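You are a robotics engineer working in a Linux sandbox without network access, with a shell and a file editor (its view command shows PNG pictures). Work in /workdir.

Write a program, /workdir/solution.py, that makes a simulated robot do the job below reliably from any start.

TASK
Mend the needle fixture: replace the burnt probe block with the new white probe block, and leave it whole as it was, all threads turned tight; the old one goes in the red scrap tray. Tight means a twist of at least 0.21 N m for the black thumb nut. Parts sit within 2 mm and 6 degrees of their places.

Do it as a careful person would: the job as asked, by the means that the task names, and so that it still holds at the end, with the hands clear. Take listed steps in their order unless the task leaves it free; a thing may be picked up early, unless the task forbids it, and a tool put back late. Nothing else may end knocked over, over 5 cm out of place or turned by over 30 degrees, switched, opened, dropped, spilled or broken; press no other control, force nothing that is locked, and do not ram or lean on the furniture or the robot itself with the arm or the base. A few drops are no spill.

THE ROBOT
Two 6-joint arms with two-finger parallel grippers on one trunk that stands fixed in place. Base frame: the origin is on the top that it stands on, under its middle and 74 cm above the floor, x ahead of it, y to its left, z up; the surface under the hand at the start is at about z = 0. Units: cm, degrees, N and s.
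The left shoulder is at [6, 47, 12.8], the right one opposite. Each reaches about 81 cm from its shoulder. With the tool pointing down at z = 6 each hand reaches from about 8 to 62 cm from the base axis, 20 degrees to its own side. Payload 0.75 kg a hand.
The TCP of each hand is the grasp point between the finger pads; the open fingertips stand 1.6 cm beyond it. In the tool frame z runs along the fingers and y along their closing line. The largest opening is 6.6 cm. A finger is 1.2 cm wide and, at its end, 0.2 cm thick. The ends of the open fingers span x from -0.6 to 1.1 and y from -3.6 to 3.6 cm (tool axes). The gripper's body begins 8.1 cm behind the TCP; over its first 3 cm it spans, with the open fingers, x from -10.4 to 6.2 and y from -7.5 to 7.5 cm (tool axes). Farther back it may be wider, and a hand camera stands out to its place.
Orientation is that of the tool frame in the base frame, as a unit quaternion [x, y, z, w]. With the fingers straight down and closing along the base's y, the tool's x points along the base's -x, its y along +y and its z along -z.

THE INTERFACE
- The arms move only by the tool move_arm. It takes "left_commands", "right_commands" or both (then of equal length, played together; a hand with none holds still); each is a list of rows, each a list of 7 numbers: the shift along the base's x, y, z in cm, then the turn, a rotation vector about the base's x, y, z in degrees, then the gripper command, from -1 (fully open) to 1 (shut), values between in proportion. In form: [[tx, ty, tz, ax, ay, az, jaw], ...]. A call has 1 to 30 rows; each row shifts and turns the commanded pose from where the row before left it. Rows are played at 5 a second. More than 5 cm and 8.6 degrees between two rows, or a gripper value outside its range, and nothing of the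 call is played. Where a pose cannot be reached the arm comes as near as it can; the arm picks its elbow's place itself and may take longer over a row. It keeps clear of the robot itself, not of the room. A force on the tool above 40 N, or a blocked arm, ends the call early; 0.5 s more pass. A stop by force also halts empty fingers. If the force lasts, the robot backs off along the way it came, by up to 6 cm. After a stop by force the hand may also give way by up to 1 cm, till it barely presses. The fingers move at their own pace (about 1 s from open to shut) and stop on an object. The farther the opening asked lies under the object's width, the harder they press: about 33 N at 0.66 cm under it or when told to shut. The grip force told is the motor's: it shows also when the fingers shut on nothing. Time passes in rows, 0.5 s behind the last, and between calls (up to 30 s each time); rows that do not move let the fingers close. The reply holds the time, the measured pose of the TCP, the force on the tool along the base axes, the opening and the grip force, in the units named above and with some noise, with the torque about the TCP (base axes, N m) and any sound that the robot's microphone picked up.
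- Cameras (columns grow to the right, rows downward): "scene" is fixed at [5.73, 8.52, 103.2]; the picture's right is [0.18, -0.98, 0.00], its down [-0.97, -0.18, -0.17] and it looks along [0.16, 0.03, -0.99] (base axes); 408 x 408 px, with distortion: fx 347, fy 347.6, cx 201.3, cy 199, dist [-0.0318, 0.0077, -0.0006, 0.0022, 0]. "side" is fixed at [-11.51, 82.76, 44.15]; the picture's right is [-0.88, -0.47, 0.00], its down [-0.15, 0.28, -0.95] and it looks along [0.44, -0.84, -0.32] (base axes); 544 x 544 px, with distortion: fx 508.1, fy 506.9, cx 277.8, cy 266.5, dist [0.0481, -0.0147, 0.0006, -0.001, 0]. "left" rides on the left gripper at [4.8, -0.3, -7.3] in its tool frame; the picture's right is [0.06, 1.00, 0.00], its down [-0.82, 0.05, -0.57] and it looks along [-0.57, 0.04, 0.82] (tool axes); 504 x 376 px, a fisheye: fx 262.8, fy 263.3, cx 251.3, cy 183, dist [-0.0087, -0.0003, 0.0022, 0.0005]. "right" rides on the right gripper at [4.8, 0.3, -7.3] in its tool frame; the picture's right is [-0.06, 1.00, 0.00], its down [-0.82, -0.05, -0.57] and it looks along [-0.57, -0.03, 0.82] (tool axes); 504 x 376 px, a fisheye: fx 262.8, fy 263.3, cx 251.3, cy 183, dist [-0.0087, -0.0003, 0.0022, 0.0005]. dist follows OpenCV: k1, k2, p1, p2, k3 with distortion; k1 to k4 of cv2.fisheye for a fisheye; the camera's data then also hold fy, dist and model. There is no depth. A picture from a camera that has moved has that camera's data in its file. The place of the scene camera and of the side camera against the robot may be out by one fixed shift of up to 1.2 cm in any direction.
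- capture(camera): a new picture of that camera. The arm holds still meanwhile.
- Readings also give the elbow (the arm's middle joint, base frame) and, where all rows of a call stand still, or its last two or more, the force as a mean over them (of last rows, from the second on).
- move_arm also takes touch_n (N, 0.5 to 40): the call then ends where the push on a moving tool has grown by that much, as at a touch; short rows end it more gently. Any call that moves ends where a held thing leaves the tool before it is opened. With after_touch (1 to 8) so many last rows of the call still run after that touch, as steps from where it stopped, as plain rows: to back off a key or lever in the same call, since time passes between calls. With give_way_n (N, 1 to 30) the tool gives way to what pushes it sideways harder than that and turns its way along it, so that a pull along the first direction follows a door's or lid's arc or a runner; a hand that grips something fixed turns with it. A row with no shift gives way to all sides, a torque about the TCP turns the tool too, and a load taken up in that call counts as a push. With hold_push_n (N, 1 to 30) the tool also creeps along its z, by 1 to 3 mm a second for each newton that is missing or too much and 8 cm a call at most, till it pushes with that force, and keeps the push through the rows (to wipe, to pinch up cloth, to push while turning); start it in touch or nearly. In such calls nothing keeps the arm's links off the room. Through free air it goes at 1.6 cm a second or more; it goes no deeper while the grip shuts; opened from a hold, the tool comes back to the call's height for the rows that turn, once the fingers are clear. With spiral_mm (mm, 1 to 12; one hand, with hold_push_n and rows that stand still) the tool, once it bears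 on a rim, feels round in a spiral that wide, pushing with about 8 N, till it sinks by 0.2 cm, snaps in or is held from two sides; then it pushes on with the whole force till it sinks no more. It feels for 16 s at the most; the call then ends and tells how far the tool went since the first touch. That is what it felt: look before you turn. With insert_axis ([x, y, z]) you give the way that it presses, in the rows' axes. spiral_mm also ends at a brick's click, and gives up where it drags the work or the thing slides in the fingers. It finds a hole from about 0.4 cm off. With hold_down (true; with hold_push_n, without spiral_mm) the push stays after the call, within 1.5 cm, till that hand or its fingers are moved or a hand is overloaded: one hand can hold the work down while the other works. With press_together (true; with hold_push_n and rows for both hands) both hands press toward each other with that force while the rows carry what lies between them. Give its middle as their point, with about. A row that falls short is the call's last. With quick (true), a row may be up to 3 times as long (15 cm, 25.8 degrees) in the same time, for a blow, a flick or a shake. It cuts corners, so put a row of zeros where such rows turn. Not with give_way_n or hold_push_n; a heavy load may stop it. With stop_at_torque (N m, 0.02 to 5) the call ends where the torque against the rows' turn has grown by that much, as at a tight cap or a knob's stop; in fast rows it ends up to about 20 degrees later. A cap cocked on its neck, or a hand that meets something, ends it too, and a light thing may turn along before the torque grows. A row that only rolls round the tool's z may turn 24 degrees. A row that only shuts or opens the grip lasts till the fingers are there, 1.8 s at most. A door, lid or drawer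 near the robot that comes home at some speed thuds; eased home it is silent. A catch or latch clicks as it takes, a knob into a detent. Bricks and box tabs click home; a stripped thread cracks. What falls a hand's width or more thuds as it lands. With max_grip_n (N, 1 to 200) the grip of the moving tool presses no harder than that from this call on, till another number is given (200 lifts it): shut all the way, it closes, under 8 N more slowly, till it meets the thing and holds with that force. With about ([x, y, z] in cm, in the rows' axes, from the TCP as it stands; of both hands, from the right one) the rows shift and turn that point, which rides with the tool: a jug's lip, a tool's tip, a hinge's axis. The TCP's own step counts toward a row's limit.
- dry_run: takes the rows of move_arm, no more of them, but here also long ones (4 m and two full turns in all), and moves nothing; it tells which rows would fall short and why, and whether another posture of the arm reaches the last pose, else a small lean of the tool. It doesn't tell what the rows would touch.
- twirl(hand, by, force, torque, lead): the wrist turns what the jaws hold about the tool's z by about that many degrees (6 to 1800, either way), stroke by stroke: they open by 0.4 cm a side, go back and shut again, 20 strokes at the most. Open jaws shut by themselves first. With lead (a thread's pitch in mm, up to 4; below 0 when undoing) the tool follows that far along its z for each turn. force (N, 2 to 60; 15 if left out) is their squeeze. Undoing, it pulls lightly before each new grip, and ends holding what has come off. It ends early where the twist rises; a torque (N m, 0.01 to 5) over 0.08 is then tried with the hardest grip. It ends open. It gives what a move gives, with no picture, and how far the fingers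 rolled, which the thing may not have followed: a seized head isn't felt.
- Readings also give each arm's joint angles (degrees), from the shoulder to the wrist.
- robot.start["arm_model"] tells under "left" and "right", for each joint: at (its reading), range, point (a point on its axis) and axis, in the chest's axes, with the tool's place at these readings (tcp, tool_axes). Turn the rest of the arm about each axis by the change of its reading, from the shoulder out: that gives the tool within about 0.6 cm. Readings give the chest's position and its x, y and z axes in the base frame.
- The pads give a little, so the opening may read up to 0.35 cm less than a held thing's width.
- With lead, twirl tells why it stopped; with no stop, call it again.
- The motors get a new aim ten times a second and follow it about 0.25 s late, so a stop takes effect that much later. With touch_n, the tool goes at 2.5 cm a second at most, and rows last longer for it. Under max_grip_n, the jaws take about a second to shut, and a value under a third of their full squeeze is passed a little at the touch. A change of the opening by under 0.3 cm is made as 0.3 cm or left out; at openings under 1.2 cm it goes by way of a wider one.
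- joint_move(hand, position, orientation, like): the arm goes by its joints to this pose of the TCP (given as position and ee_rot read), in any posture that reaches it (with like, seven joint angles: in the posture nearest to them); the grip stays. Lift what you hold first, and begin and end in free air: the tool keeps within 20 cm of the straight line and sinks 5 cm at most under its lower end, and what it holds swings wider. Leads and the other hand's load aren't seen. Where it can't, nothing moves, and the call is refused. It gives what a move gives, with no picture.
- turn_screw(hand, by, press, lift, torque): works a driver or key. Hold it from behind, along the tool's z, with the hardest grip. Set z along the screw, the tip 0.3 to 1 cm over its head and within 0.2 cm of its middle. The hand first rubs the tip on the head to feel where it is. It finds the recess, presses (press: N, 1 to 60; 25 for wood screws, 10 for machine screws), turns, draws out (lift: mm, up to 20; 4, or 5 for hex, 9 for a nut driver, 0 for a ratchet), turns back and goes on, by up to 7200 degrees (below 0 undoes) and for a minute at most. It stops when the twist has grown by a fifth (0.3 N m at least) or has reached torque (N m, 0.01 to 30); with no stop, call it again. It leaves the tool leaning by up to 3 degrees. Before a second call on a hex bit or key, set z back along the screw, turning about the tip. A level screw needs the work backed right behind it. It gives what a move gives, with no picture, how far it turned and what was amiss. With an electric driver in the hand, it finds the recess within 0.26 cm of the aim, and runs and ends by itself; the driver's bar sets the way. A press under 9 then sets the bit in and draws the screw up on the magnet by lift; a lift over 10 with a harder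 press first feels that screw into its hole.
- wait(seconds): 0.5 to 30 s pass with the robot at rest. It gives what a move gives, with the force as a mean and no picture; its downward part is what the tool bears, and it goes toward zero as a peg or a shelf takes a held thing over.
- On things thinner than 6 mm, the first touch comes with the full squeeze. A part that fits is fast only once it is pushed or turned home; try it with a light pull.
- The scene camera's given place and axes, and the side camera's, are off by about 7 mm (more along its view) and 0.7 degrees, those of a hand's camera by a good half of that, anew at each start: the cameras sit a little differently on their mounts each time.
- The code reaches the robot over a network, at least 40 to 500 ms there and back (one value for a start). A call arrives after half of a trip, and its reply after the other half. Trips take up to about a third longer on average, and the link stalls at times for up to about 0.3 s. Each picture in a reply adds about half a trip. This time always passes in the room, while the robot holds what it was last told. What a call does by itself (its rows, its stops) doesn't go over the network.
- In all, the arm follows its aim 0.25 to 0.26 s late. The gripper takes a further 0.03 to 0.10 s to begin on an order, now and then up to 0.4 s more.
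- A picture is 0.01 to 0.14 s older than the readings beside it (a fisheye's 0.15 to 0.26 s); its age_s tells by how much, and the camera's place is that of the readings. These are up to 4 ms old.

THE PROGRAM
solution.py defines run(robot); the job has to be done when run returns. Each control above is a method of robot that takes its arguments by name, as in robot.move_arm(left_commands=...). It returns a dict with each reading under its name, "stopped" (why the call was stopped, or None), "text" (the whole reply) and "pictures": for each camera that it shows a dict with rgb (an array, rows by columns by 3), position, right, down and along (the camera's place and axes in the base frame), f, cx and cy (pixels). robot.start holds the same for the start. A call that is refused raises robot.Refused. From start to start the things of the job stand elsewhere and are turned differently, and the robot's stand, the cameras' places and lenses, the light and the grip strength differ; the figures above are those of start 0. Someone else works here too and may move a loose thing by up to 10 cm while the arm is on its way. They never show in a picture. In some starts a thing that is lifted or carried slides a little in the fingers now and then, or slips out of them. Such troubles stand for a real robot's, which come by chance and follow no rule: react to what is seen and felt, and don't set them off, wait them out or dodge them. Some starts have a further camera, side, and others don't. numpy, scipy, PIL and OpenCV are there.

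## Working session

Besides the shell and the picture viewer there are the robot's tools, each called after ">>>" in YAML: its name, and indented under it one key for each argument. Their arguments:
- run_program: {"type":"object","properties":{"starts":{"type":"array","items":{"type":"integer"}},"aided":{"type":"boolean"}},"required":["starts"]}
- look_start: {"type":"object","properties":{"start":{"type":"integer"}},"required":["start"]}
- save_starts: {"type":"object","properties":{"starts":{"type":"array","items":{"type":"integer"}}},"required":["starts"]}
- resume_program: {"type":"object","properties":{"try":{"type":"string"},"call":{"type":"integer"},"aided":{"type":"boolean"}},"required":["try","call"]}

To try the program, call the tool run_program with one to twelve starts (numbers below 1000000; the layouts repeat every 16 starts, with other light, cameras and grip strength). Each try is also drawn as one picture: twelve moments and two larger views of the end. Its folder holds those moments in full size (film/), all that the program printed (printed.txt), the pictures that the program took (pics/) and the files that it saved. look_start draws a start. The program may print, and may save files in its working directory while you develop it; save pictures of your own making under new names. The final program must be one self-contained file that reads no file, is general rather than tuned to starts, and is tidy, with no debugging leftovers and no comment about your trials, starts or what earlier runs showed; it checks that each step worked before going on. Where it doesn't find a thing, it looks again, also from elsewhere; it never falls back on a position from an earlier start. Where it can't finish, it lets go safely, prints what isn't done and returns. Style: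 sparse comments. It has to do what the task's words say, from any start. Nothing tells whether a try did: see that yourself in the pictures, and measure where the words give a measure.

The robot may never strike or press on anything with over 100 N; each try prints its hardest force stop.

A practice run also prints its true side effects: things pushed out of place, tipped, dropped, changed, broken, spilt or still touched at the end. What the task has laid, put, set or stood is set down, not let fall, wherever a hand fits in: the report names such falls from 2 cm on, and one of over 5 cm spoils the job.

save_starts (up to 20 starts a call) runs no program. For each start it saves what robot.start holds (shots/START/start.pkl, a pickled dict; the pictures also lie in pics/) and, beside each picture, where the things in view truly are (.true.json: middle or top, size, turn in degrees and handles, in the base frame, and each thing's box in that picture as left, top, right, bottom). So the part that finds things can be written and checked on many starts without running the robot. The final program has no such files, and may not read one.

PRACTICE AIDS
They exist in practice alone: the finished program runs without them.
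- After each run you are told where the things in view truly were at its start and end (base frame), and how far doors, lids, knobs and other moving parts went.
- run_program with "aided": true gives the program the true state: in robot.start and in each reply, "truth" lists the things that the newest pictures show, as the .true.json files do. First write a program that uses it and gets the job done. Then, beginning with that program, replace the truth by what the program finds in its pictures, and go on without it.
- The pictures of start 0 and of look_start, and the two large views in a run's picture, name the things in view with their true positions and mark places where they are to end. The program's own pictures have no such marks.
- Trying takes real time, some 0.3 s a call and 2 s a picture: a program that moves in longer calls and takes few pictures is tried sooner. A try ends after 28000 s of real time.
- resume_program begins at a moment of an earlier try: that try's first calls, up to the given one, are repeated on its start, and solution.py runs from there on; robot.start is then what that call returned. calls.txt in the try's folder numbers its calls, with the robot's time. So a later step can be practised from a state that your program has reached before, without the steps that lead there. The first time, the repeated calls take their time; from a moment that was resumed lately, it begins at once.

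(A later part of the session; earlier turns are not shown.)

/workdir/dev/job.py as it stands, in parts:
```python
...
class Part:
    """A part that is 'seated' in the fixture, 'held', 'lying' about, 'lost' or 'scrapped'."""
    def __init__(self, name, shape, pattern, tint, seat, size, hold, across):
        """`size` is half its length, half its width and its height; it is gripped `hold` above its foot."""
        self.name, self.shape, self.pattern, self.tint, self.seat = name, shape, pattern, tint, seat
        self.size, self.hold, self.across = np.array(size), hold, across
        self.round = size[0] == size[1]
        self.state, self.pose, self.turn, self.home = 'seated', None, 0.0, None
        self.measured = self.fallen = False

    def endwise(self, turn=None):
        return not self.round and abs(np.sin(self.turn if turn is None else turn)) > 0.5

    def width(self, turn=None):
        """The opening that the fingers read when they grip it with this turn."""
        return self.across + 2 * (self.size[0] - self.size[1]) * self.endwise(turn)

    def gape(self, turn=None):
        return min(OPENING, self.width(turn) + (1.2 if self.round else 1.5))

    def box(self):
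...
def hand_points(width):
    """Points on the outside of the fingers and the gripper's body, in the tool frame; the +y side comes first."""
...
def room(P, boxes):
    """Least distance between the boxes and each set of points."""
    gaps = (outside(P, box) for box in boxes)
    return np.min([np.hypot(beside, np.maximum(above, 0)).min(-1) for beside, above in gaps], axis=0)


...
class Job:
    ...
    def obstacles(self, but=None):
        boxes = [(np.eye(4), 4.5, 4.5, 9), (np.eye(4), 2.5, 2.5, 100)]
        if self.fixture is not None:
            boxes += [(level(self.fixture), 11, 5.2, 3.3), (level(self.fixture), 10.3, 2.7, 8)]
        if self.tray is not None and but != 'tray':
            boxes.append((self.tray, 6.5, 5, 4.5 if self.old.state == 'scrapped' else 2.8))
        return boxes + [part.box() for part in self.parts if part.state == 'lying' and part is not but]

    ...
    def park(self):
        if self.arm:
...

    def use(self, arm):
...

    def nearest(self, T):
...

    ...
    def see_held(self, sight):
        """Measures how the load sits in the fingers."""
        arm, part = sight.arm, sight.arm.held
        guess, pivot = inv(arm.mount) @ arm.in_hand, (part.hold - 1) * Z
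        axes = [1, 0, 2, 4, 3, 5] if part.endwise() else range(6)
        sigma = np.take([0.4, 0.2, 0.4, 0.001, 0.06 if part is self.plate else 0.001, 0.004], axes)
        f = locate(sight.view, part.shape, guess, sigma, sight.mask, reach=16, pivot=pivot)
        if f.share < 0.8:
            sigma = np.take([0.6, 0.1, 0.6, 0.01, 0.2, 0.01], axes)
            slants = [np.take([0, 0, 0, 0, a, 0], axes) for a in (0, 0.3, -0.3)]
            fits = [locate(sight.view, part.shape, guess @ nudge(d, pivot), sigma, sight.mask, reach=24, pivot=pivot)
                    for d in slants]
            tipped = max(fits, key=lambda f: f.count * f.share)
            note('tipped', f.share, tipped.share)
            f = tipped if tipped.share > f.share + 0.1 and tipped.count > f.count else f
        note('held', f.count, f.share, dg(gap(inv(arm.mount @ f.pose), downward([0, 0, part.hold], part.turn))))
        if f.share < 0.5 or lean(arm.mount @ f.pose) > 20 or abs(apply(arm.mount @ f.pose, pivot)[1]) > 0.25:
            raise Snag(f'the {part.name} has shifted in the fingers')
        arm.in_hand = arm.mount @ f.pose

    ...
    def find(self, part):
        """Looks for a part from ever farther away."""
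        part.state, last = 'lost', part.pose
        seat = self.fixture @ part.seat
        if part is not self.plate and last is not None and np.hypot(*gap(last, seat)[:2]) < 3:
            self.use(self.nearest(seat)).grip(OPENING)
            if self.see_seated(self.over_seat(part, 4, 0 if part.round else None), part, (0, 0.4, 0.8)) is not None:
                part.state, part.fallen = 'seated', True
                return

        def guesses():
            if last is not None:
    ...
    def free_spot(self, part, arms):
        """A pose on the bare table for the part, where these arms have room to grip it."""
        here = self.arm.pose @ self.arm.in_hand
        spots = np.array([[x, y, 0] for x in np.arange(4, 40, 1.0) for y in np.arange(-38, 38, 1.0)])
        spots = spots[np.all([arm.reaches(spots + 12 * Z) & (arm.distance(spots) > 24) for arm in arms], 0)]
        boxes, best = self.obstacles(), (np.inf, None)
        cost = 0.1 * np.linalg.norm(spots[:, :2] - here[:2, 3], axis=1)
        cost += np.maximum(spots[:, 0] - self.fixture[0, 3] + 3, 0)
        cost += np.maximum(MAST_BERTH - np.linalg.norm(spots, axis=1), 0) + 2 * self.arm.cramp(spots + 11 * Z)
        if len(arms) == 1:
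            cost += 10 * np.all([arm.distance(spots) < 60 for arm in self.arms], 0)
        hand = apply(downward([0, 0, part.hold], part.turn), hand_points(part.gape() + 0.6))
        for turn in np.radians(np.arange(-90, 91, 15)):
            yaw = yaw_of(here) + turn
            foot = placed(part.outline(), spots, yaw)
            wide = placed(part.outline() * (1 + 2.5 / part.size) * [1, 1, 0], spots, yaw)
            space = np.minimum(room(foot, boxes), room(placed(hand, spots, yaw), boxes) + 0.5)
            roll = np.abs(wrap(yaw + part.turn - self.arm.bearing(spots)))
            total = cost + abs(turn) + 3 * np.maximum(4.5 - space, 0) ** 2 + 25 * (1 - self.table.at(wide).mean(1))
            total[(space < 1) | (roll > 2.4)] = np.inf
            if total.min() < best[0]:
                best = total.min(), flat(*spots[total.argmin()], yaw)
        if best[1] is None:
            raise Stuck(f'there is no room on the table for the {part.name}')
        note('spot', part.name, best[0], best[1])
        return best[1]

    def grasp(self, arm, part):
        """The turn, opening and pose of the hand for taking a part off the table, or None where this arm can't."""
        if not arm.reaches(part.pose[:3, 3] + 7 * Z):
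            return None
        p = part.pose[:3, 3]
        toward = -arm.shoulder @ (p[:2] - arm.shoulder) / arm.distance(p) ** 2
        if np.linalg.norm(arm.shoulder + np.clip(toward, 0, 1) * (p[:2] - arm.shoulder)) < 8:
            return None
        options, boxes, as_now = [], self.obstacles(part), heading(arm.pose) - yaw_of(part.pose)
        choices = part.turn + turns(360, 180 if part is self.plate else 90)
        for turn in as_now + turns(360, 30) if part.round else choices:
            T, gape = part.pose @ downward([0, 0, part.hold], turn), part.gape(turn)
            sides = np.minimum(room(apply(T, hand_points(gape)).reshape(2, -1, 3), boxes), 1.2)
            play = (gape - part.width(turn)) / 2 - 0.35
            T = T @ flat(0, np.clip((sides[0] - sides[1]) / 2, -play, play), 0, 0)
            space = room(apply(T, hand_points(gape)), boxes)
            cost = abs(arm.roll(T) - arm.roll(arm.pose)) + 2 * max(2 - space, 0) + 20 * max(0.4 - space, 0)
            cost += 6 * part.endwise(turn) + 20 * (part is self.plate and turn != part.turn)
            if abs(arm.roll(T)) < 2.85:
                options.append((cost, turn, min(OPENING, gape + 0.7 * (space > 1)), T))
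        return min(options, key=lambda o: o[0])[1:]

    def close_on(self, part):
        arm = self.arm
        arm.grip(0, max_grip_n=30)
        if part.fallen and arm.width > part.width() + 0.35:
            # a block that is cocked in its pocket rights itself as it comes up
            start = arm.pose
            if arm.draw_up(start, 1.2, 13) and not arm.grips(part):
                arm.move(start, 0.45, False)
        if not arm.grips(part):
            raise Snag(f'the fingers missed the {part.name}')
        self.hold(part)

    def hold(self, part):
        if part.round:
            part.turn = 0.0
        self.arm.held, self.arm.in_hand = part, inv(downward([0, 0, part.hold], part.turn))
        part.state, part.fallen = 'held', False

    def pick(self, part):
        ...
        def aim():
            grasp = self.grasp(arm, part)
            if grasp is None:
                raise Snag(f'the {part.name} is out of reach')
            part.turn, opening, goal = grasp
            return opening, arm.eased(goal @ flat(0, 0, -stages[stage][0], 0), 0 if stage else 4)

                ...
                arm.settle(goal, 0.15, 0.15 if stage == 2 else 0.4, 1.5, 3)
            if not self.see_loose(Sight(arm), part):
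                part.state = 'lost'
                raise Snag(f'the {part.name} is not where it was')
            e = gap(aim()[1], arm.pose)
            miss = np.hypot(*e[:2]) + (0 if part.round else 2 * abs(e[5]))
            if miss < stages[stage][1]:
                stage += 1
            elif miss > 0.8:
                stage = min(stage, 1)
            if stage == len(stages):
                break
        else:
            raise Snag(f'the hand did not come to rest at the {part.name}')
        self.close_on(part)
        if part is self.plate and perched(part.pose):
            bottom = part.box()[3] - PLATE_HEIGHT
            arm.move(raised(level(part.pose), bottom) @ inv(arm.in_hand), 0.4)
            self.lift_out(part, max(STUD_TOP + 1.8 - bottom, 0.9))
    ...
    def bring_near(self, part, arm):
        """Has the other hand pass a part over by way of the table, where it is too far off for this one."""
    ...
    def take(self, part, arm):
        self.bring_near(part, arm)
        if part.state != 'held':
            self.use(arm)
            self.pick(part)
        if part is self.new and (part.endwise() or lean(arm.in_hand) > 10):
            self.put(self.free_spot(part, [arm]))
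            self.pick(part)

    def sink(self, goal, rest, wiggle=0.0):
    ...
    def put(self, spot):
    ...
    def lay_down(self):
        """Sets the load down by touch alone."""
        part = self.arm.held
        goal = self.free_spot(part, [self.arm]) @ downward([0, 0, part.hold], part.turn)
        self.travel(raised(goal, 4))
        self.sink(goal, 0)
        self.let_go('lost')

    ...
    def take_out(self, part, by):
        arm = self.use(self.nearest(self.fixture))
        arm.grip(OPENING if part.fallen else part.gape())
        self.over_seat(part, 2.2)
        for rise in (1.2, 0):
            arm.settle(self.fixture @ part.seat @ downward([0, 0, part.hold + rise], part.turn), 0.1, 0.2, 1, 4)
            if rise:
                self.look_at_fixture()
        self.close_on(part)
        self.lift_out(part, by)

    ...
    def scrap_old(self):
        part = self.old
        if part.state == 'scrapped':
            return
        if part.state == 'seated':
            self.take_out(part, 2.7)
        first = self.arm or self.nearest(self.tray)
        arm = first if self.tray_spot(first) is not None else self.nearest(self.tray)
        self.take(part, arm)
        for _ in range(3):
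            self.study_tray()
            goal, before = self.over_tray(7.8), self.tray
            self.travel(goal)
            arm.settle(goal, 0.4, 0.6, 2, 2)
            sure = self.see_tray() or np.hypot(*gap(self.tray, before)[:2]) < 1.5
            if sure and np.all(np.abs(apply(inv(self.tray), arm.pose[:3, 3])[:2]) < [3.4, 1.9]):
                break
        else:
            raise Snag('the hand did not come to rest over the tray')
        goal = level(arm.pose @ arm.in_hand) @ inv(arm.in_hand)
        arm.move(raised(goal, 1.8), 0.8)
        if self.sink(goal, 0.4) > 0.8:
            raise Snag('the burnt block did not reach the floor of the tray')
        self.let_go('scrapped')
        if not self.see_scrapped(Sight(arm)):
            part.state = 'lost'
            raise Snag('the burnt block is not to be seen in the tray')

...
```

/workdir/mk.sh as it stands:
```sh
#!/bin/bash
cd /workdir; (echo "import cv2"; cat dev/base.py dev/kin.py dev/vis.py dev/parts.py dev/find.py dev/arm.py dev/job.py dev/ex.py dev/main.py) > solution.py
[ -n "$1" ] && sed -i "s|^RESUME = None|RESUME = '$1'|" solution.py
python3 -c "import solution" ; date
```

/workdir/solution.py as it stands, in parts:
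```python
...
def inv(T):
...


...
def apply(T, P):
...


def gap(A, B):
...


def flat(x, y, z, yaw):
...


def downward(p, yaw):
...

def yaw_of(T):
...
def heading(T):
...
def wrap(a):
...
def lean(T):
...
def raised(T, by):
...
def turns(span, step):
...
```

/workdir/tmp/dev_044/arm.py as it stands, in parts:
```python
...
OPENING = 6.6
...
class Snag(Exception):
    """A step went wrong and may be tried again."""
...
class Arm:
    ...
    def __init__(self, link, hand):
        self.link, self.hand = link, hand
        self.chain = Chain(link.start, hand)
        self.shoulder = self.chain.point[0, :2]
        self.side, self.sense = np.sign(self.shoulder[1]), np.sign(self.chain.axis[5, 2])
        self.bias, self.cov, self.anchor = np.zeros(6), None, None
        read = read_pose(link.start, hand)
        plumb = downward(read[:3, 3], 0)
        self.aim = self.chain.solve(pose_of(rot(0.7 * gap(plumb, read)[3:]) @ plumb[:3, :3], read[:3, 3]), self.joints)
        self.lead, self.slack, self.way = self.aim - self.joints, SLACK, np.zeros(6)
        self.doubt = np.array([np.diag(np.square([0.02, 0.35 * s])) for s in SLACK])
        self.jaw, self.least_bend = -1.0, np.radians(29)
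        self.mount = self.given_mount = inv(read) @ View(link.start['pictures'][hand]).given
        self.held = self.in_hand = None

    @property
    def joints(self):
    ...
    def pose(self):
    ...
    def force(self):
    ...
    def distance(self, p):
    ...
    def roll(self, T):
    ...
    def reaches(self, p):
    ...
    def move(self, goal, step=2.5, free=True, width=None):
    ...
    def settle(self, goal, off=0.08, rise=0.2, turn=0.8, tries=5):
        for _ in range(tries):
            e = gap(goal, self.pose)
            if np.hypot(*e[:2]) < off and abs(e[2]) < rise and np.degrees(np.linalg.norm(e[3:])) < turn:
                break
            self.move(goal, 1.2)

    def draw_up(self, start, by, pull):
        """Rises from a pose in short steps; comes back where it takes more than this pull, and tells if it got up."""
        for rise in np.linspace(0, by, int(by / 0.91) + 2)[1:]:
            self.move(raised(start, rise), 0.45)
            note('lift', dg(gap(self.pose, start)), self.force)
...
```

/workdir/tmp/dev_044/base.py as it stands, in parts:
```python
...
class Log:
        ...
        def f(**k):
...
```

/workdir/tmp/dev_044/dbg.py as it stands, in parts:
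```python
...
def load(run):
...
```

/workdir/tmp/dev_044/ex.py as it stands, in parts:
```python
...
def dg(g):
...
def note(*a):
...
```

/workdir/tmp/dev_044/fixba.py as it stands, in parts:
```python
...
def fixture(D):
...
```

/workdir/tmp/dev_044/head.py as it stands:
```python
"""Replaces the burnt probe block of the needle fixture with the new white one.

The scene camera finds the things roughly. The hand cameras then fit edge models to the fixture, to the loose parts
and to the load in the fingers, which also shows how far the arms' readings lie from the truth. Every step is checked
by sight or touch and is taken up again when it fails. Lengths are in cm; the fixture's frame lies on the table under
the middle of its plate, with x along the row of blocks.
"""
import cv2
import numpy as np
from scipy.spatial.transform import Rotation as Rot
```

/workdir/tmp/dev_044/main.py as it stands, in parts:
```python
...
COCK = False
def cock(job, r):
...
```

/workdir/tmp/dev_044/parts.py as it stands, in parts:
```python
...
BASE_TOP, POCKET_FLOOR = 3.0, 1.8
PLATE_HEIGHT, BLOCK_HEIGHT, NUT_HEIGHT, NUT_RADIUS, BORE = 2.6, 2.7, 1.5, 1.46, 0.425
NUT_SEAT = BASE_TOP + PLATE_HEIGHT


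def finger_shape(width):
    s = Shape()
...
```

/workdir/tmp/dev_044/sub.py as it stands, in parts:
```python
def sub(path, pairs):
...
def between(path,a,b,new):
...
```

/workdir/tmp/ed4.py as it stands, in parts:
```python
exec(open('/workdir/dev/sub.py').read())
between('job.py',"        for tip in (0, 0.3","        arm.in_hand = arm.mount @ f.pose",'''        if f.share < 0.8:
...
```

View /workdir/tmp/a.png

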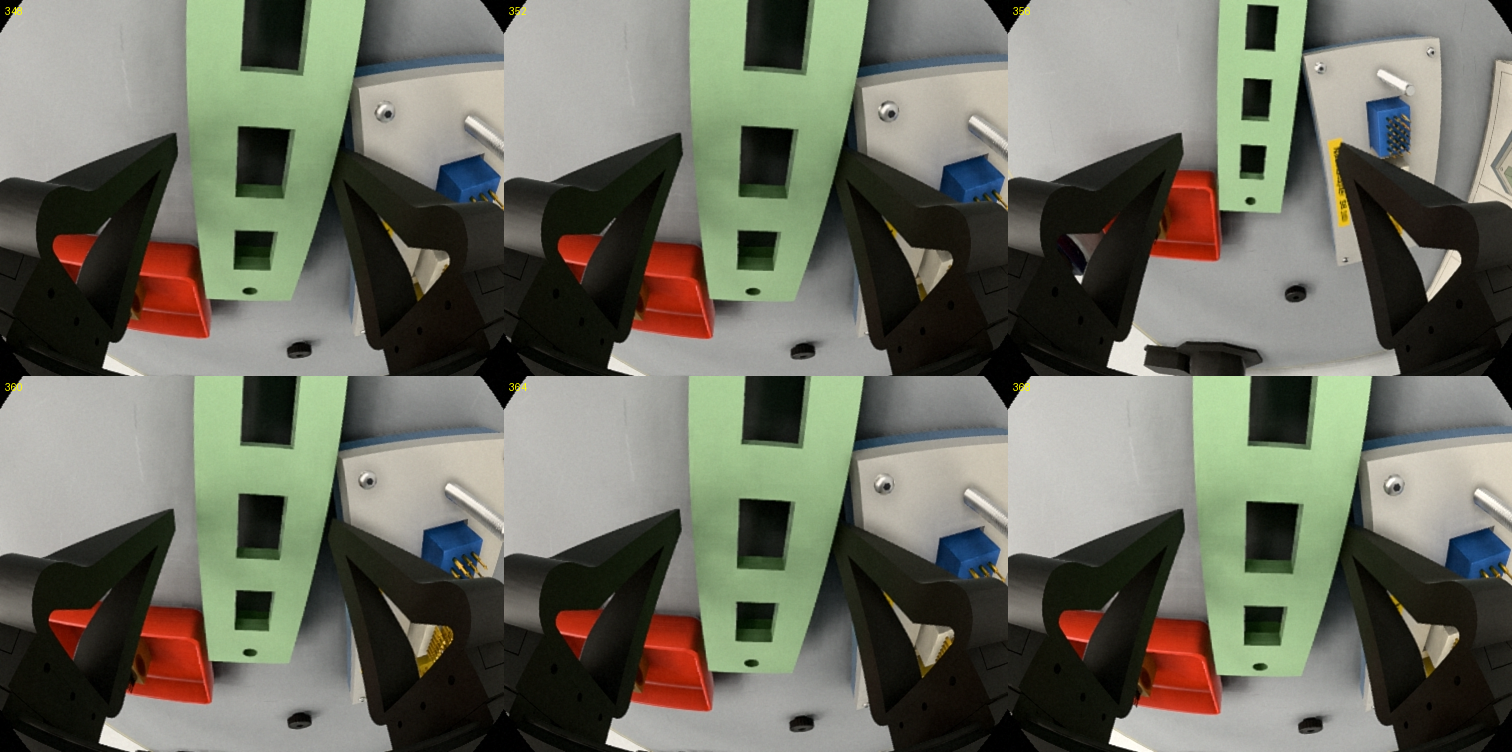

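```bash
cd /workdir && cat dev/base.py dev/ex.py dev/main.py; cat dev/sub.py; cat tmp/scan.py
```

```text
import pickle, time
import numpy as np
from scipy.spatial.transform import Rotation as Rot

class Log:
    def __init__(s, robot):
        s.r = robot; s.start = robot.start; s.Refused = robot.Refused; s.log = [('start', {}, robot.start)]; s.last = robot.start
    def __getattr__(s, name):
        def f(**k):
            try:
                out = getattr(s.r, name)(**k)
            except s.Refused as e:
                print('REFUSED', name, e); raise
            s.log.append((name, k, out))
            if 'left_position' in out: s.last = out
            return out
        return f
    def save(s):
        pickle.dump(s.log, open('log.pkl', 'wb')); open('notes.txt', 'w').write('\n'.join(NOTES) + '\n')

    def mark(s, name, state):
        import copyreg, io
        f = io.BytesIO(); p = pickle.Pickler(f); p.persistent_id = lambda o: 'link' if o is s else (o.__name__ if isinstance(o, (type, type(thing))) and globals().get(o.__name__) is o else None)
        p.dump(state); open(f'mark_{name}.pkl', 'wb').write(f.getvalue())
        say('MARK', name, 'call', s.before + len(s.log) - 1)
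    def restore(s, path):
        u = pickle.Unpickler(open(path, 'rb')); u.persistent_load = lambda i: s if i == 'link' else globals()[i]
        return u.load()
    before = 0

def thing(o, name):
    return [t for t in o['truth'] if t['name'] == name and 'centre' in t]
np.set_printoptions(precision=2, suppress=True, linewidth=200)
LINK = [None]
NOTES = []
def say(*a):
    NOTES.append(' '.join(map(str, a)))
def dg(g):
    return np.r_[g[:3], np.degrees(g[3:])]
def note(*a):
    def f(x):
        if isinstance(x, np.ndarray) and x.shape == (4, 4): return str(np.r_[x[:3, 3], np.degrees(yaw_of(x)), lean(x)])
        return f'{x:.2f}' if isinstance(x, (float, np.floating)) else str(x)
    r = LINK[0]
    say(f'[{r.before + len(r.log) - 1} {r.last["time_s"]:.0f}]', *map(f, a))
def truth(a, names=('black thumb nut', 'green guide plate', 'burnt probe block', 'white probe block', 'needle fixture')):
    if 'truth' not in a.link.start: return
    o = a.link.capture(camera=a.hand)
    say('      truth', ' '.join(f"{t['name'][:5]}{t['centre']}{t['yaw']:.0f}/{t['tilt']}" for t in o.get('truth', []) if t['name'] in names and 'centre' in t))
def MARK(job, name):
    pass
RESUME = None
AIDED = True
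DROPS = False
CROWD = False
SLIPS = None
def slips(job, r):
    rng = np.random.default_rng(int(abs(r.start['right_position'][0] * 1000 + r.start['left_position'][1] * 77777)))
    names = SLIPS
    plan = {n: int(rng.integers(*names[n])) for n in names}
    plain = Arm.follow
    step = [None]
    for name in ('unscrew', 'remove_plate', 'scrap_old', 'fit_new', 'fit_plate', 'screw_on'):
        def wrap_(name):
            f = getattr(Job, name)
            def g(self, *a):
                step[0] = name
                return f(self, *a)
            setattr(Job, name, g)
        wrap_(name)
    def follow(self, path, *a, **o):
        if self.held and step[0] in plan:
            plan[step[0]] -= 1
            if plan[step[0]] < 0:
                del plan[step[0]]
                plain(self, path[:int(rng.integers(1, len(path) + 1))])
                held, self.held = self.held, None
                note('DROPPED', held.name, self.pose)
                self.grip(self.width + 0.9)
                if self.pose[2, 3] - held.hold < 8: self.move(raised(self.pose, 4))
                self.grip(0)
                self.held = held
                truth(self)
                raise Snag('test slip')
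        return plain(self, path, *a, **o)
    Arm.follow = follow
def crowd(job, r):
    global turns
    rng = np.random.default_rng(int(abs(r.start['right_position'][0] * 1000 + r.start['left_position'][1] * 77777)))
    orig = turns
    def shove(self, part):
        global turns
        arm = self.nearest(self.fixture)
        self.take(part, arm); self.put(self.free_spot(part, [arm]))
        turns = lambda a, b: orig(360, 180) if (a, b) == (360, 90) else orig(a, b)
        part.turn = np.pi / 2
        try: self.pick(part)
        finally: turns = orig
        g = rng.choice([0.4, 0.7, 1.0, 1.4]); x = rng.uniform(-7, 7)
        spots = [self.fixture @ flat(x, k * (6.5 + g), 0, a) for k in (-1, 1) for a in (0, np.pi)]
        spot = min(spots, key=lambda T: np.linalg.norm(T[:2, 3]) + abs(arm.roll(T @ inv(arm.in_hand))))
        note('CROWD', part.name, g, spot)
        self.put(spot)
        self.park()
    todo = {'old', 'new'}
    a, b = Job.scrap_old, Job.fit_new
    def scrap_old(self):
        if 'old' in todo:
            todo.remove('old'); self.take_out(self.old, 2.7); shove(self, self.old)
        a(self)
    def fit_new(self):
        if 'new' in todo:
            todo.remove('new'); shove(self, self.new)
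        b(self)
    Job.scrap_old, Job.fit_new = scrap_old, fit_new
COCK = False
def cock(job, r):
    rng = np.random.default_rng(int(abs(r.start['right_position'][0] * 1000 + r.start['left_position'][1] * 77777)))
    def drop(self, part, rise, off):
        arm = self.arm
        d = rng.uniform(-1, 1, 2) * off
        arm.settle(self.fixture @ flat(d[0], d[1], 0, 0) @ inv(self.fixture) @ self.seat_goal(part, rise), 0.1, 0.2, 1, 3)
        arm.held = None
        note('DROPPED', part.name, d, arm.pose)
        arm.grip(arm.width + 0.9); arm.move(raised(arm.pose, 4)); arm.grip(0)
        arm.held = part
        truth(arm)
        raise Snag('test slip')
    todo = {job.nuts[0], job.old, job.new, 'nut on'}
    a, b = Job.lift_out, Job.insert
    def lift_out(self, part, by):
        a(self, part, by)
        if part in todo and part is not self.new:
            todo.remove(part); drop(self, part, 2.0 if part.round else 2.4, 0.1 if part.round else 0.7)
    def insert(self, part, entry, rest):
        key = 'nut on' if part.round else part
        if key in todo:
            todo.remove(key); drop(self, part, 2.0 if part.round else 2.4, 0.1 if part.round else 0.7)
        b(self, part, entry, rest)
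    Job.lift_out, Job.insert = lift_out, insert
def drops(job, r):
    rng = np.random.default_rng(int(abs(r.start['right_position'][0] * 1000 + r.start['left_position'][1] * 77777)))
    left = [2]
    plain = Job.insert
    def insert(self, part, entry, rest):
        if part is self.plate and left[0]:
            left[0] -= 1
            d = rng.uniform(-1, 1, 3) * [1.5, 6, 0.2] * (1 if left[0] else 0.2)
            self.travel(self.fixture @ flat(d[0], d[1], 0, d[2]) @ inv(self.fixture) @ self.seat_goal(part, 5))
            self.arm.grip(6.6); self.arm.grip(6.6); self.arm.move(raised(self.arm.pose, 4)); self.arm.grip(0)
            note('DROPPED', d)
            raise Snag('test drop')
        return plain(self, part, entry, rest)
    Job.insert = insert
def run(robot):
    r = LINK[0] = Log(robot)
    try:
        first = 0
        if RESUME:
            job, first, r.before = r.restore('/workdir/runs/' + RESUME + '.pkl')
            s0 = r.start; r.start = pickle.load(open(f'/workdir/shots/0/start.pkl', 'rb')); fresh = Job(r); r.start = s0
            for a, b in zip(job.parts, fresh.parts):
                for k, v in vars(b).items():
                    if k not in ('pose', 'turn', 'state', 'measured', 'home') or not hasattr(a, k): setattr(a, k, v)
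            for k, v in vars(fresh).items():
                if not hasattr(job, k): setattr(job, k, v)
            r.start = dict(r.start, truth=[]) if AIDED else r.start
        else:
            job = Job(r)
        if DROPS: drops(job, r)
        if CROWD: crowd(job, r)
        if COCK: cock(job, r)
        if SLIPS: slips(job, r)
        for i, (name, step, *args) in list(enumerate(job.steps()))[first:]:
            note('=====', name)
            if not job.attempt(step, *args):
                print('NOT DONE', name); job.withdraw(); return
            r.mark(str(i + 1), (job, i + 1, r.before + len(r.log) - 1))
        job.withdraw(); print('ALL DONE')
    finally:
        r.save()
def sub(path, pairs):
    path='/workdir/dev/'+path; s=open(path).read()
    for a,b in pairs:
        assert s.count(a)==1,(path,a,s.count(a))
        s=s.replace(a,b)
    open(path,'w').write(s)
def between(path,a,b,new):
    path='/workdir/dev/'+path; s=open(path).read()
    assert s.count(a)==1,(a,s.count(a)); i=s.index(a); j=s.index(b,i+len(a)) if b else len(s)
    open(path,'w').write(s[:i]+new+s[j:])
import pickle,sys,glob,numpy as np,os,re,collections
np.set_printoptions(precision=1,suppress=True,linewidth=200)
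for d in sorted(sum((glob.glob(f'/workdir/runs/{a}_*') for a in sys.argv[1:]),[]), key=lambda d:int(d.split('start')[-1])):
    L=pickle.load(open(d+'/log.pkl','rb')); notes=open(d+'/notes.txt').read()
    steps=[(int(m.group(1)),m.group(2)) for m in re.finditer(r'\[(\d+) \d+\] ===== (.*)',notes)]
    at=lambda i:[s for s in steps if s[0]<=i][-1][1][:9]
    fmax=(0,0); smax=(0,0); snd=[]; tilt=(0,0); first={}; mv={}
    for i,(n,k,o) in enumerate(L):
        if n=='move_arm':
            h='left' if 'left_commands' in k else 'right'; f=np.array(o[h+'_contact_force'])
            fmax=max(fmax,(abs(f[2]),i)); smax=max(smax,(round(np.hypot(*f[:2]),1),i))
            m=re.search(r'(thud|crack|click|snap|clatter)\w*',o['text'])
            if m: snd.append((i,m.group(0),at(i)))
        for t in o.get('truth',[]) or []:
            if 'centre' in t and t['name'] in('needle fixture','red scrap tray'):
                c=np.r_[t['centre'][:2],t['yaw']]; first.setdefault(t['name'],c); e=c-first[t['name']]
                mv[t['name'][:3]]=(round(float(np.hypot(*e[:2])),1),int((e[2]+180)%360-180)); tilt=max(tilt,(t['tilt'],i))
    print(os.path.basename(d),'fz',fmax,at(fmax[1]),'side',(float(smax[0]),smax[1]),at(smax[1]),'tilt',tilt,mv,snd,[s[:40] for s in re.findall(r'SNAG (.*)',notes)])
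```

```bash
cd /workdir && cat > tmp/pf.py <<'E'
import pickle,sys,glob,numpy as np,re
F=[]
for d in sum((glob.glob(f'/workdir/runs/{a}_*') for a in sys.argv[1:]),[]):
    try: L=pickle.load(open(d+'/log.pkl','rb'))
    except Exception: continue
    notes=open(d+'/notes.txt').read()
    for i in sorted({int(m.group(1)) for m in re.finditer(r'\[(\d+) \d+\] (small|plate) ',notes)}):
        for j in range(i-1,max(i-4,0),-1):
            n,k,o=L[j]
            if n!='move_arm': break
            h='left' if 'left_commands' in k else 'right'
            if o[h+'_position'][2]<6: F.append((o[h+'_contact_force'][2],d[-12:],j,o[h+'_position'][2]))
F.sort(); f=np.array([x[0] for x in F]); print(len(f),np.percentile(f,[0,1,10,50,90,99,100])); print(F[-8:])
E
python3 tmp/pf.py 044 042 039
```

```text
564 [-4.5   -4.    -3.3   -0.4    2.3    2.937  3.6  ]
[(2.9, '042_start185', 399, 4.99), (2.9, '044_start195', 328, 3.65), (3.0, '039_start178', 372, 3.03), (3.0, '042_start188', 352, 2.39), (3.0, '044_start194', 261, 4.24), (3.2, '044_start200', 240, 4.64), (3.3, '044_start194', 19, 3.25), (3.6, '039_start176', 304, 2.27)]
```

```bash
cd /workdir && cat > tmp/pf2.py <<'E'
import pickle,sys,glob,numpy as np,re,collections
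C=collections.Counter()
for d in sum((glob.glob(f'/workdir/runs/{a}_*') for a in sys.argv[1:]),[]):
    try: L=pickle.load(open(d+'/log.pkl','rb'))
    except Exception: continue
    notes=open(d+'/notes.txt').read()
    N=[(int(m.group(1)),m.group(2)) for m in re.finditer(r'\[(\d+) \d+\] (\w+)',notes)]
    for j,(n,k,o) in enumerate(L):
        if n!='move_arm': continue
        h='left' if 'left_commands' in k else 'right'
        if o[h+'_contact_force'][2]>9:
            nx=[x for x in N if x[0]>=j][:1]
            C[(nx[0][1] if nx else None, nx[0][0]-j if nx else 0,'max_grip_n' in k, o[h+'_contact_force'][2]>12)]+=1
for k,v in sorted(C.items(),key=str): print(k,v)
E
python3 tmp/pf2.py 044 042 039
```

```text
('SNAG', 0, True, False) 1
('centre', 3, False, False) 1
('held', 2, True, False) 7
('held', 2, True, True) 5
('lift', 1, False, False) 1
('lift', 1, False, True) 2
('lift', 1, True, False) 5
('lift', 1, True, True) 4
('sink', 0, False, False) 60
('sink', 0, False, True) 156
('tipped', 2, True, False) 1
('turned', 0, True, False) 4
```

```bash
cd /workdir && python3 - <<'E'
exec(open('/workdir/dev/sub.py').read())
sub('head.py',[("import cv2\n","import copy\n\nimport cv2\n")])
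sub('base.py',[("import pickle, time\n","import pickle, time, copy\n")])
sub('parts.py',[("NUT_SEAT = BASE_TOP + PLATE_HEIGHT\n","""NUT_SEAT = BASE_TOP + PLATE_HEIGHT
# the strip of the plate between its windows and its edge
RAIL_Y, RAIL_WIDTH = 1.85, 1.62
""")])
sub('arm.py',[("""        self.held = self.in_hand = None
""","""        self.held = self.in_hand = None
        self.barred = []
"""),
("""            self.move(goal, 1.2)

""","""            self.move(goal, 1.2)
            if self.force[2] > 12 and self.pose[2, 3] > goal[2, 3] + 0.3:
                self.barred.append(goal)
                raise Snag('the hand has come down on something')

""")])
sub('job.py',[
("""        self.state, self.pose, self.turn, self.home = 'seated', None, 0.0, None
        self.measured = self.fallen = False

    def endwise(self, turn=None):
        return not self.round and abs(np.sin(self.turn if turn is None else turn)) > 0.5

    def width(self, turn=None):
        \"\"\"The opening that the fingers read when they grip it with this turn.\"\"\"
        return self.across + 2 * (self.size[0] - self.size[1]) * self.endwise(turn)

    def gape(self, turn=None):
        return min(OPENING, self.width(turn) + (1.2 if self.round else 1.5))
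""","""        self.state, self.pose, self.home = 'seated', None, None
        self.turn = self.aside = 0.0
        self.measured = self.fallen = False

    def gripped(self, turn, aside):
        \"\"\"The part as gripped another way: with the hand turned or, for the plate, aside on one of its rails.\"\"\"
        other = copy.copy(self)
        other.turn, other.aside = turn, aside
        return other

    def hand_pose(self, rise=0.0):
        return downward([0, self.aside, self.hold + rise], self.turn)

    def endwise(self):
        return not self.round and abs(np.sin(self.turn)) > 0.5

    def width(self):
        \"\"\"The opening that the fingers read when they grip it.\"\"\"
        return RAIL_WIDTH if self.aside else self.across + 2 * (self.size[0] - self.size[1]) * self.endwise()

    def gape(self):
        return min(OPENING, self.width() + (1.2 if self.round or self.aside else 1.5))
"""),
("(part.hold - 1) * Z\n","part.hand_pose(-1)[:3, 3]\n"),
("dg(gap(inv(arm.mount @ f.pose), downward([0, 0, part.hold], part.turn)))","dg(gap(inv(arm.mount @ f.pose), part.hand_pose()))"),
("        part.state, last = 'lost', part.pose\n","        part.state, part.aside, last = 'lost', 0.0, part.pose\n"),
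("hand = apply(downward([0, 0, part.hold], part.turn), hand_points(part.gape() + 0.6))","hand = apply(part.hand_pose(), hand_points(part.gape() + 0.6))"),
("inv(downward([0, 0, part.hold], part.turn))\n","inv(part.hand_pose())\n"),
("self.free_spot(part, [self.arm]) @ downward([0, 0, part.hold], part.turn)","self.free_spot(part, [self.arm]) @ part.hand_pose()"),
("part.seat @ downward([0, 0, part.hold + rise], part.turn)","part.seat @ part.hand_pose(rise)"),
("""            part.turn, opening, goal = grasp
""","""            part.turn, part.aside, opening, goal = grasp
"""),
("""            elif miss > 0.8:
                stage = min(stage, 1)
""","""            elif miss > 0.8 and stage == 2:
                arm.move(raised(arm.pose, stages[1][0]), 0.7)
                stage = 1
"""),
("""        if part is self.new and (part.endwise() or lean(arm.in_hand) > 10):
            self.put(self.free_spot(part, [arm]))
            self.pick(part)
""","""        for _ in range(3):
            if not (part.aside or part is self.new and (part.endwise() or lean(arm.in_hand) > 10)):
                return
            self.put(self.free_spot(part, [arm]))
            self.pick(part)
        raise Snag(f'the {part.name} is not gripped squarely')
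"""),
])
between('job.py',"    def grasp(self, arm, part):","    def close_on(",'''    def grasp(self, arm, part):
        """The best grip for taking a part off the table, with the hand's opening and pose; None if out of reach."""
        if not arm.reaches(part.pose[:3, 3] + 7 * Z):
            return None
        p = part.pose[:3, 3]
        toward = -arm.shoulder @ (p[:2] - arm.shoulder) / arm.distance(p) ** 2
        if np.linalg.norm(arm.shoulder + np.clip(toward, 0, 1) * (p[:2] - arm.shoulder)) < 8:
            return None
        if part is self.plate:
            grips = [(part.turn + turn, aside) for turn in turns(360, 180) for aside in (0, RAIL_Y, -RAIL_Y)]
        elif part.round:
            grips = [(heading(arm.pose) - yaw_of(part.pose) + turn, 0) for turn in turns(360, 30)]
        else:
            grips = [(part.turn + turn, 0) for turn in turns(360, 90)]
        options, boxes = [], self.obstacles(part)
        for turn, aside in grips:
            trial = part.gripped(turn, aside)
            T, gape = part.pose @ trial.hand_pose(), trial.gape()
            sides = np.minimum(room(apply(T, hand_points(gape)).reshape(2, -1, 3), boxes), 1.2)
            play = (gape - trial.width()) / 2 - 0.35
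            T = T @ flat(0, np.clip((sides[0] - sides[1]) / 2, -play, play), 0, 0)
            space = room(apply(T, hand_points(gape)), boxes)
            cost = abs(arm.roll(T) - arm.roll(arm.pose)) + 2 * max(2 - space, 0) + 20 * max(0.4 - space, 0)
            cost += 6 * trial.endwise() + 20 * (part is self.plate and turn != part.turn)
            cost += 4 * bool(aside) + 2 * (aside != part.aside)
            cost += 12 * sum(np.linalg.norm(gap(T, B) * [1, 1, 0, 0, 0, 2]) < 0.9 for B in arm.barred)
            if abs(arm.roll(T)) < 2.85:
                options.append((cost, turn, aside, min(OPENING, gape + 0.7 * (space > 1 and not aside)), T))
        return min(options, key=lambda o: o[0])[1:]

''')
s=open('/workdir/dev/main.py').read()
s=s.replace("def run(robot):","""HUG = False
def hug(job, r):
    rng = np.random.default_rng(int(abs(r.start['right_position'][0] * 1000 + r.start['left_position'][1] * 77777)))
    a = Job.fit_plate
    todo = [1]
    def fit_plate(self):
        if todo:
            todo.pop()
            part, arm = self.plate, self.nearest(self.fixture)
            self.bring_near(part, arm); self.use(arm)
            g = Job.grasp
            best = None
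            for _ in range(400):
                a_, gp, x = rng.choice([0, 0.25, -0.25, 0.1]), rng.choice([0.15, 0.3, 0.5]), rng.uniform(-10, 10)
                k = rng.choice([-1, 1])
                for y in np.arange(7.5, 14, 0.05):
                    T = self.fixture @ flat(x, k * y, 0, a_)
                    P = apply(T, [[u, v, 0] for u in np.arange(-10, 10.1, 0.2) for v in (-2.7, 2.7)])
                    if room(P, self.obstacles(part)[2:4]) > gp: break
                mid = room(apply(T, [[u, v, 0] for u in (-1, 0, 1) for v in (-2.7, 2.7)]), self.obstacles(part)[2:4])
                if T[0, 3] < self.fixture[0, 3] and room(P, self.obstacles(part)[:2] + self.obstacles(part)[4:]) > 0.8 and mid < 0.8 and arm.reaches(T[:3, 3] + 8 * Z):
                    best = T, k; break
            if best:
                T, k = best
                if abs(wrap(yaw_of(T) - yaw_of(part.pose))) > 1.57: T, k = T @ flat(0, 0, 0, np.pi), -k
                def only(self, arm, part):
                    gr = Part.gripped
                    Part.gripped = lambda s, t, _: gr(s, t, k * RAIL_Y)
                    try: o = g(self, arm, part)
                    finally: Part.gripped = gr
                    return o[0], k * RAIL_Y, RAIL_WIDTH + 1.2, o[3]
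                Job.grasp = only
                try: self.pick(part)
                finally: Job.grasp = g
                note('HUG', gp, mid, T, arm.width)
                self.put(T)
                self.park(); part.aside = 0.0
            else: note('HUG none')
        a(self)
    Job.fit_plate = fit_plate
def run(robot):""").replace("        if COCK: cock(job, r)\n","        if COCK: cock(job, r)\n        if HUG: hug(job, r)\n")
s=s.replace("""            for k, v in vars(fresh).items():""","""            for a in job.arms: a.barred = []
            for k, v in vars(fresh).items():""")
open('/workdir/dev/main.py','w').write(s)
E
grep -n "\.width(\w\|\.gape(\w\|endwise(\w" dev/job.py; ./mk.sh 044_start199/mark_7; sed -i 's/^HUG = False/HUG = True/' solution.py; grep MARK runs/044_start199/notes.txt
```

```text
33:    def endwise(self):
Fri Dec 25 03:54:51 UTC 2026
MARK 1 call 12
MARK 2 call 35
MARK 3 call 102
MARK 4 call 174
MARK 5 call 204
MARK 6 call 234
MARK 7 call 269
MARK 8 call 299
MARK 9 call 368
MARK 10 call 441
```

>>> resume_program:
  try: "044_start199"
  call: 269
  aided: true

```text
start 199: the program ran to its end; ended at 891 s after 228 calls; force stops 0; side effects: none; picture: runs/046_start199/film.png
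truly, at the start (base frame, cm): needle fixture middle [36.6, 2.5, 3.5], turned -85.0 degrees; blue probe block middle [35.8, 7.4, 3.9], turned -85.0 degrees; white probe block middle [26.5, -13.2, 2.1], turned 135.0 degrees; yellow probe block middle [36.7, -2.5, 3.9], turned -85.0 degrees; green guide plate middle [36.3, 2.5, 4.3], turned -85.0 degrees; black thumb nut middle [35.4, 11.2, 6.4], turned -85.0 degrees; black thumb nut middle [37.1, -6.3, 6.4], turned -85.0 degrees; burnt probe block middle [36.3, 2.5, 3.9], turned -85.0 degrees; red scrap tray top [14.3, 0.5, 0.4], turned -13.0 degrees; fixture leaflet middle [60.1, -8.8, 13.3], turned -89.0 degrees; red scrap tray middle [14.3, 0.5, 1.4], turned -13.0 degrees
truly, at the end (base frame, cm): needle fixture middle [36.4, 2.5, 3.5], turned -84.0 degrees; blue probe block middle [35.6, 7.4, 3.9], turned -84.0 degrees; white probe block middle [36.1, 2.5, 3.9], turned -84.0 degrees; yellow probe block middle [36.6, -2.5, 3.9], turned -84.0 degrees; green guide plate middle [36.2, 2.5, 4.3], turned -85.0 degrees; black thumb nut middle [35.3, 11.2, 6.4], turned 73.0 degrees; black thumb nut middle [36.9, -6.3, 6.4], turned 61.0 degrees; burnt probe block middle [15.7, 0.6, 2.5], turned -103.0 degrees; red scrap tray top [14.3, 0.5, 0.4], turned -13.0 degrees; needle bin middle [63.5, 52.0, 3.0], turned -90.0 degrees
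nut tightened to 0.38 N m as read
nut tightened to 0.41 N m as read
ALL DONE
```

```bash
cd /workdir && grep -v "learn\|\] see " runs/046_start199/notes.txt | head -70 | cut -c1-200; ls runs/046_start199/pics | grep png | head -24 | tr '\n' ' '
```

```text
[269 484] ===== put the plate back
[272 488] plate 197 0.99 [ 14.92  15.95  -0.03 -24.23   0.33]
[276 495] plate 174 1.00 [ 14.97  15.99  -0.07 -24.12   0.2 ]
[278 497] plate 166 1.00 [ 14.99  15.95  -0.06 -24.1    0.18]
[281 500] held 139 1.00 [-0.2   0.01  0.02 -0.   -0.05  0.02]
[281 500] HUG 0.15 0.20 [ 28.26  -3.41  -0.03 -83.99   0.24] 1.66
[283 504] held 123 0.88 [-0.19  0.01  0.03 -0.   -0.05  0.01]
[285 508] sink 0 0.29 [0.01 0.   0.24 0.18 0.05 0.19] [ 1.  -1.1  0.2]
[286 509] sink 0 -0.25 [ 0.02  0.03 -0.01  0.09 -0.02  0.24] [-0.7  0.6  9.4]
[288 512] lift [0.17 0.   0.75 0.09 0.06 0.26] [-1.3 -0.1 -1.7]
[289 514] lift [0.09 0.01 1.69 0.09 0.04 0.35] [-0.3  0.2 -3.4]
[290 515] lift [-0.03 -0.12  2.82 -0.37 -0.15 -0.37] [ 0.8  1.8 -2.1]
[291 516] lift [-0.03 -0.04  3.23 -0.21 -0.16 -0.16] [ 0.5  0.7 -1.7]
[292 516] plate 179 0.99 [ 28.26  -3.33  -0.05 -83.77   0.29]
[295 527] plate 197 0.98 [ 28.25  -3.32  -0.04 -83.79   0.17]
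[297 530] plate 171 0.98 [ 28.28  -3.35  -0.07 -83.78   0.29]
[299 532] plate 163 0.98 [ 28.28  -3.36  -0.09 -83.67   0.24]
[302 535] held 119 0.88 [-0.02  0.    0.03  0.    0.12  0.04]
[302 535] spot guide plate 3.49 [ 16.    18.     0.   -23.42   0.  ]
[304 540] held 131 0.96 [-0.02  0.    0.04  0.    0.1   0.03]
[306 544] sink 0 0.08 [-0.13  0.12 -0.05  0.21 -0.    0.06] [ 0.1 -0.6  0.3]
[307 545] sink 0 -0.25 [-0.15  0.11 -0.08 -0.01  0.06 -0.07] [-1.   2.1 17.5]
[309 548] lift [ 0.01  0.06  1.1  -0.3  -0.01 -0.12] [-0.5 -1.  -2.6]
[310 549] lift [ 0.02  0.02  1.78 -0.4  -0.04 -0.04] [-0.3  0.2 -2.7]
[311 551] lift [-0.09 -0.06  2.67 -0.36 -0.02  0.18] [ 0.7  0.1 -2. ]
[312 552] lift [ 0.02 -0.07  3.5  -0.31  0.03  0.28] [ 0.  -0.3 -1.8]
[313 552] plate 177 1.00 [ 15.81  18.12  -0.05 -23.5    0.25]
[316 556] plate 229 0.99 [ 15.76  18.11  -0.01 -23.56   0.25]
[319 561] plate 222 0.97 [ 15.88  18.13  -0.05 -23.38   0.21]
[323 566] plate 212 0.99 [ 15.89  18.12  -0.06 -23.41   0.15]
[326 570] held 198 0.97 [ 0.1   0.   -0.06 -0.   -0.2   0.13]
[328 574] held 191 0.93 [ 0.1   0.   -0.06 -0.   -0.25  0.11]
[333 581] held 194 0.95 [ 0.09  0.   -0.06 -0.01 -0.24  0.08]
[333 581] line up 0.09 4.13 [-0.05  0.05 -0.22  0.25  0.36  0.05]
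[334 583] sink 0 3.38 [ 0.04 -0.13  3.77 -0.23  0.02 -0.01] [ 0.6 -0.1 -0.9]
[335 587] sink 1 3.32 [ 0.04 -0.16  3.55 -0.07 -0.14 -0.03] [-1.   2.4 -1. ]
[336 591] sink 2 3.10 [ 0.04 -0.06  3.02  0.09  0.2  -0.01] [-1.9  3.5 -2.8]
[337 592] sink 0 2.02 [-0.01 -0.07  2.09  0.16 -0.03 -0.12] [ 0.6 -1.5 -0.7]
[338 594] sink 0 1.09 [ 0.07 -0.05  1.51 -0.33 -0.18  0.02] [ 2.  -1.5 -0.8]
[339 596] sink 0 0.51 [ 0.05 -0.03  0.82 -0.25 -0.08 -0.06] [ 1.  -2.3  0.2]
[340 598] sink 0 -0.18 [ 0.04 -0.06  0.12 -0.43 -0.24  0.01] [ 0.  -1.2  0. ]
[341 599] sink 0 -0.40 [ 0.02 -0.06  0.07 -0.51 -0.16  0.  ] [ 0.4 -0.9  2. ]
      truth needl[36.6, 2.5, 3.5]-85/0 white[36.2, 2.5, 3.9]-84/0 green[36.2, 2.5, 4.4]-85/0 black[33.3, 23.9, 0.8]-67/0 black[27.9, -19.2, 0.8]-88/0 burnt[15.7, 0.6, 2.5]-103/0
[344 603] lift [ 0.15 -0.2   1.23 -0.3  -0.2  -0.02] [-1.1  0.  -2.5]
[345 604] lift [ 0.15 -0.15  1.97 -0.53 -0.46  0.03] [ 0.7 -2.1 -1.9]
[346 606] lift [ 0.02  0.06  2.52 -0.05 -0.13  0.11] [ 0.8  0.2 -1.8]
[347 607] lift [ 0.05  0.    3.35 -0.04 -0.15  0.22] [-0.6 -0.2 -2.4]
[348 607] seated 209 0.92 [-0.02  0.06 -0.03 -0.17 -0.03 -0.2 ]
MARK 8 call 348
[348 607] ===== tighten a nut
[351 612] small thumb nut 67 0.99 [32.89 24.14 -0.1  94.93  0.12]
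[355 618] small thumb nut 68 1.00 [32.92 24.21  0.01 94.92  0.86]
[357 620] small thumb nut 61 0.90 [32.93 24.2   0.03 94.92  0.88]
[360 624] held 47 0.85 [-0.06 -0.01  0.09  0.   -0.    0.  ]
[362 630] held 55 1.00 [-0.05 -0.01  0.06  0.   -0.    0.  ]
[365 633] held 53 0.98 [-0.05 -0.    0.05  0.   -0.    0.  ]
[365 633] line up 0.03 1.74 [ 0.03 -0.01 -0.01  0.16 -0.14  0.  ]
[366 636] sink 0 0.99 [-0.05  0.06  1.02 -0.11 -0.06 -0.01] [ 0.  -0.9  1.9]
[367 637] sink 0 0.35 [ 0.04  0.07  0.7  -0.11 -0.05  0.02] [ 0.6  0.7 11.5]
      truth needl[36.6, 2.5, 3.5]-85/0 white[36.2, 2.5, 3.9]-84/0 green[36.3, 2.5, 4.3]-85/0 black[35.4, 11.2, 7.1]95/0 black[27.9, -19.2, 0.8]-88/0 burnt[15.7, 0.6, 2.5]-103/0
[369 642] turned False [ 0.6 -0.4  6.8] 0.02 2.82 -159.39
[372 647] seated 64 0.94 [-0.04  0.04  0.63 -0.   -0.    0.  ]
[374 650] centre [ 0.01  0.09  0.1  -0.23 -0.2   0.1 ] [0.13 1.03 0.33 0.1  0.12 0.07]
[375 655] turned False [ 0.5 -0.6 -1.7] 0.02 2.91 -159.02
      truth needl[36.6, 2.5, 3.5]-85/0 white[36.2, 2.5, 3.9]-84/0 green[36.3, 2.5, 4.3]-85/0 black[35.4, 11.2, 6.9]178/0 black[27.9, -19.2, 0.8]-88/0 burnt[15.7, 0.6, 2.5]-103/0
[379 661] seated 66 0.97 [-0.03  0.04  0.55 -0.   -0.    0.  ]
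[381 664] centre [-0.14  0.1  -0.04  0.06  0.01 -0.17] [0.14 1.06 0.3  0.1  0.1  0.07]
[382 670] turned False [-3.3  4.1 -3. ] 0.08 2.85 -159.44
      truth needl[36.5, 2.5, 3.5]-84/0 white[36.2, 2.5, 3.9]-84/0 green[36.2, 2.5, 4.3]-84/0 black[35.3, 11.2, 6.8]-139/0 black[27.9, -19.2, 0.8]-88/0 burnt[15.7, 0.6, 2.5]-103/0
[386 675] seated 68 1.00 [-0.03  0.03  0.42 -0.   -0.01 -0.  ]
312_left.png 315_left.png 319_left.png 322_left.png 325_left.png 327_left.png 336_left.png 340_left.png 342_left.png 344_left.png 347_left.png 349_left.png 358_left.png 362_left.png 365_left.png 369_left.png 372_left.png 374_left.png 379_left.png 389_left.png 395_left.png 398_left.png 403_left.png 405_left.png 
```

```bash
cd /workdir && ./mk.sh; sed -i "s/^HUG = False/HUG = True/" solution.py
```

```text
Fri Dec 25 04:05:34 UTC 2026
```

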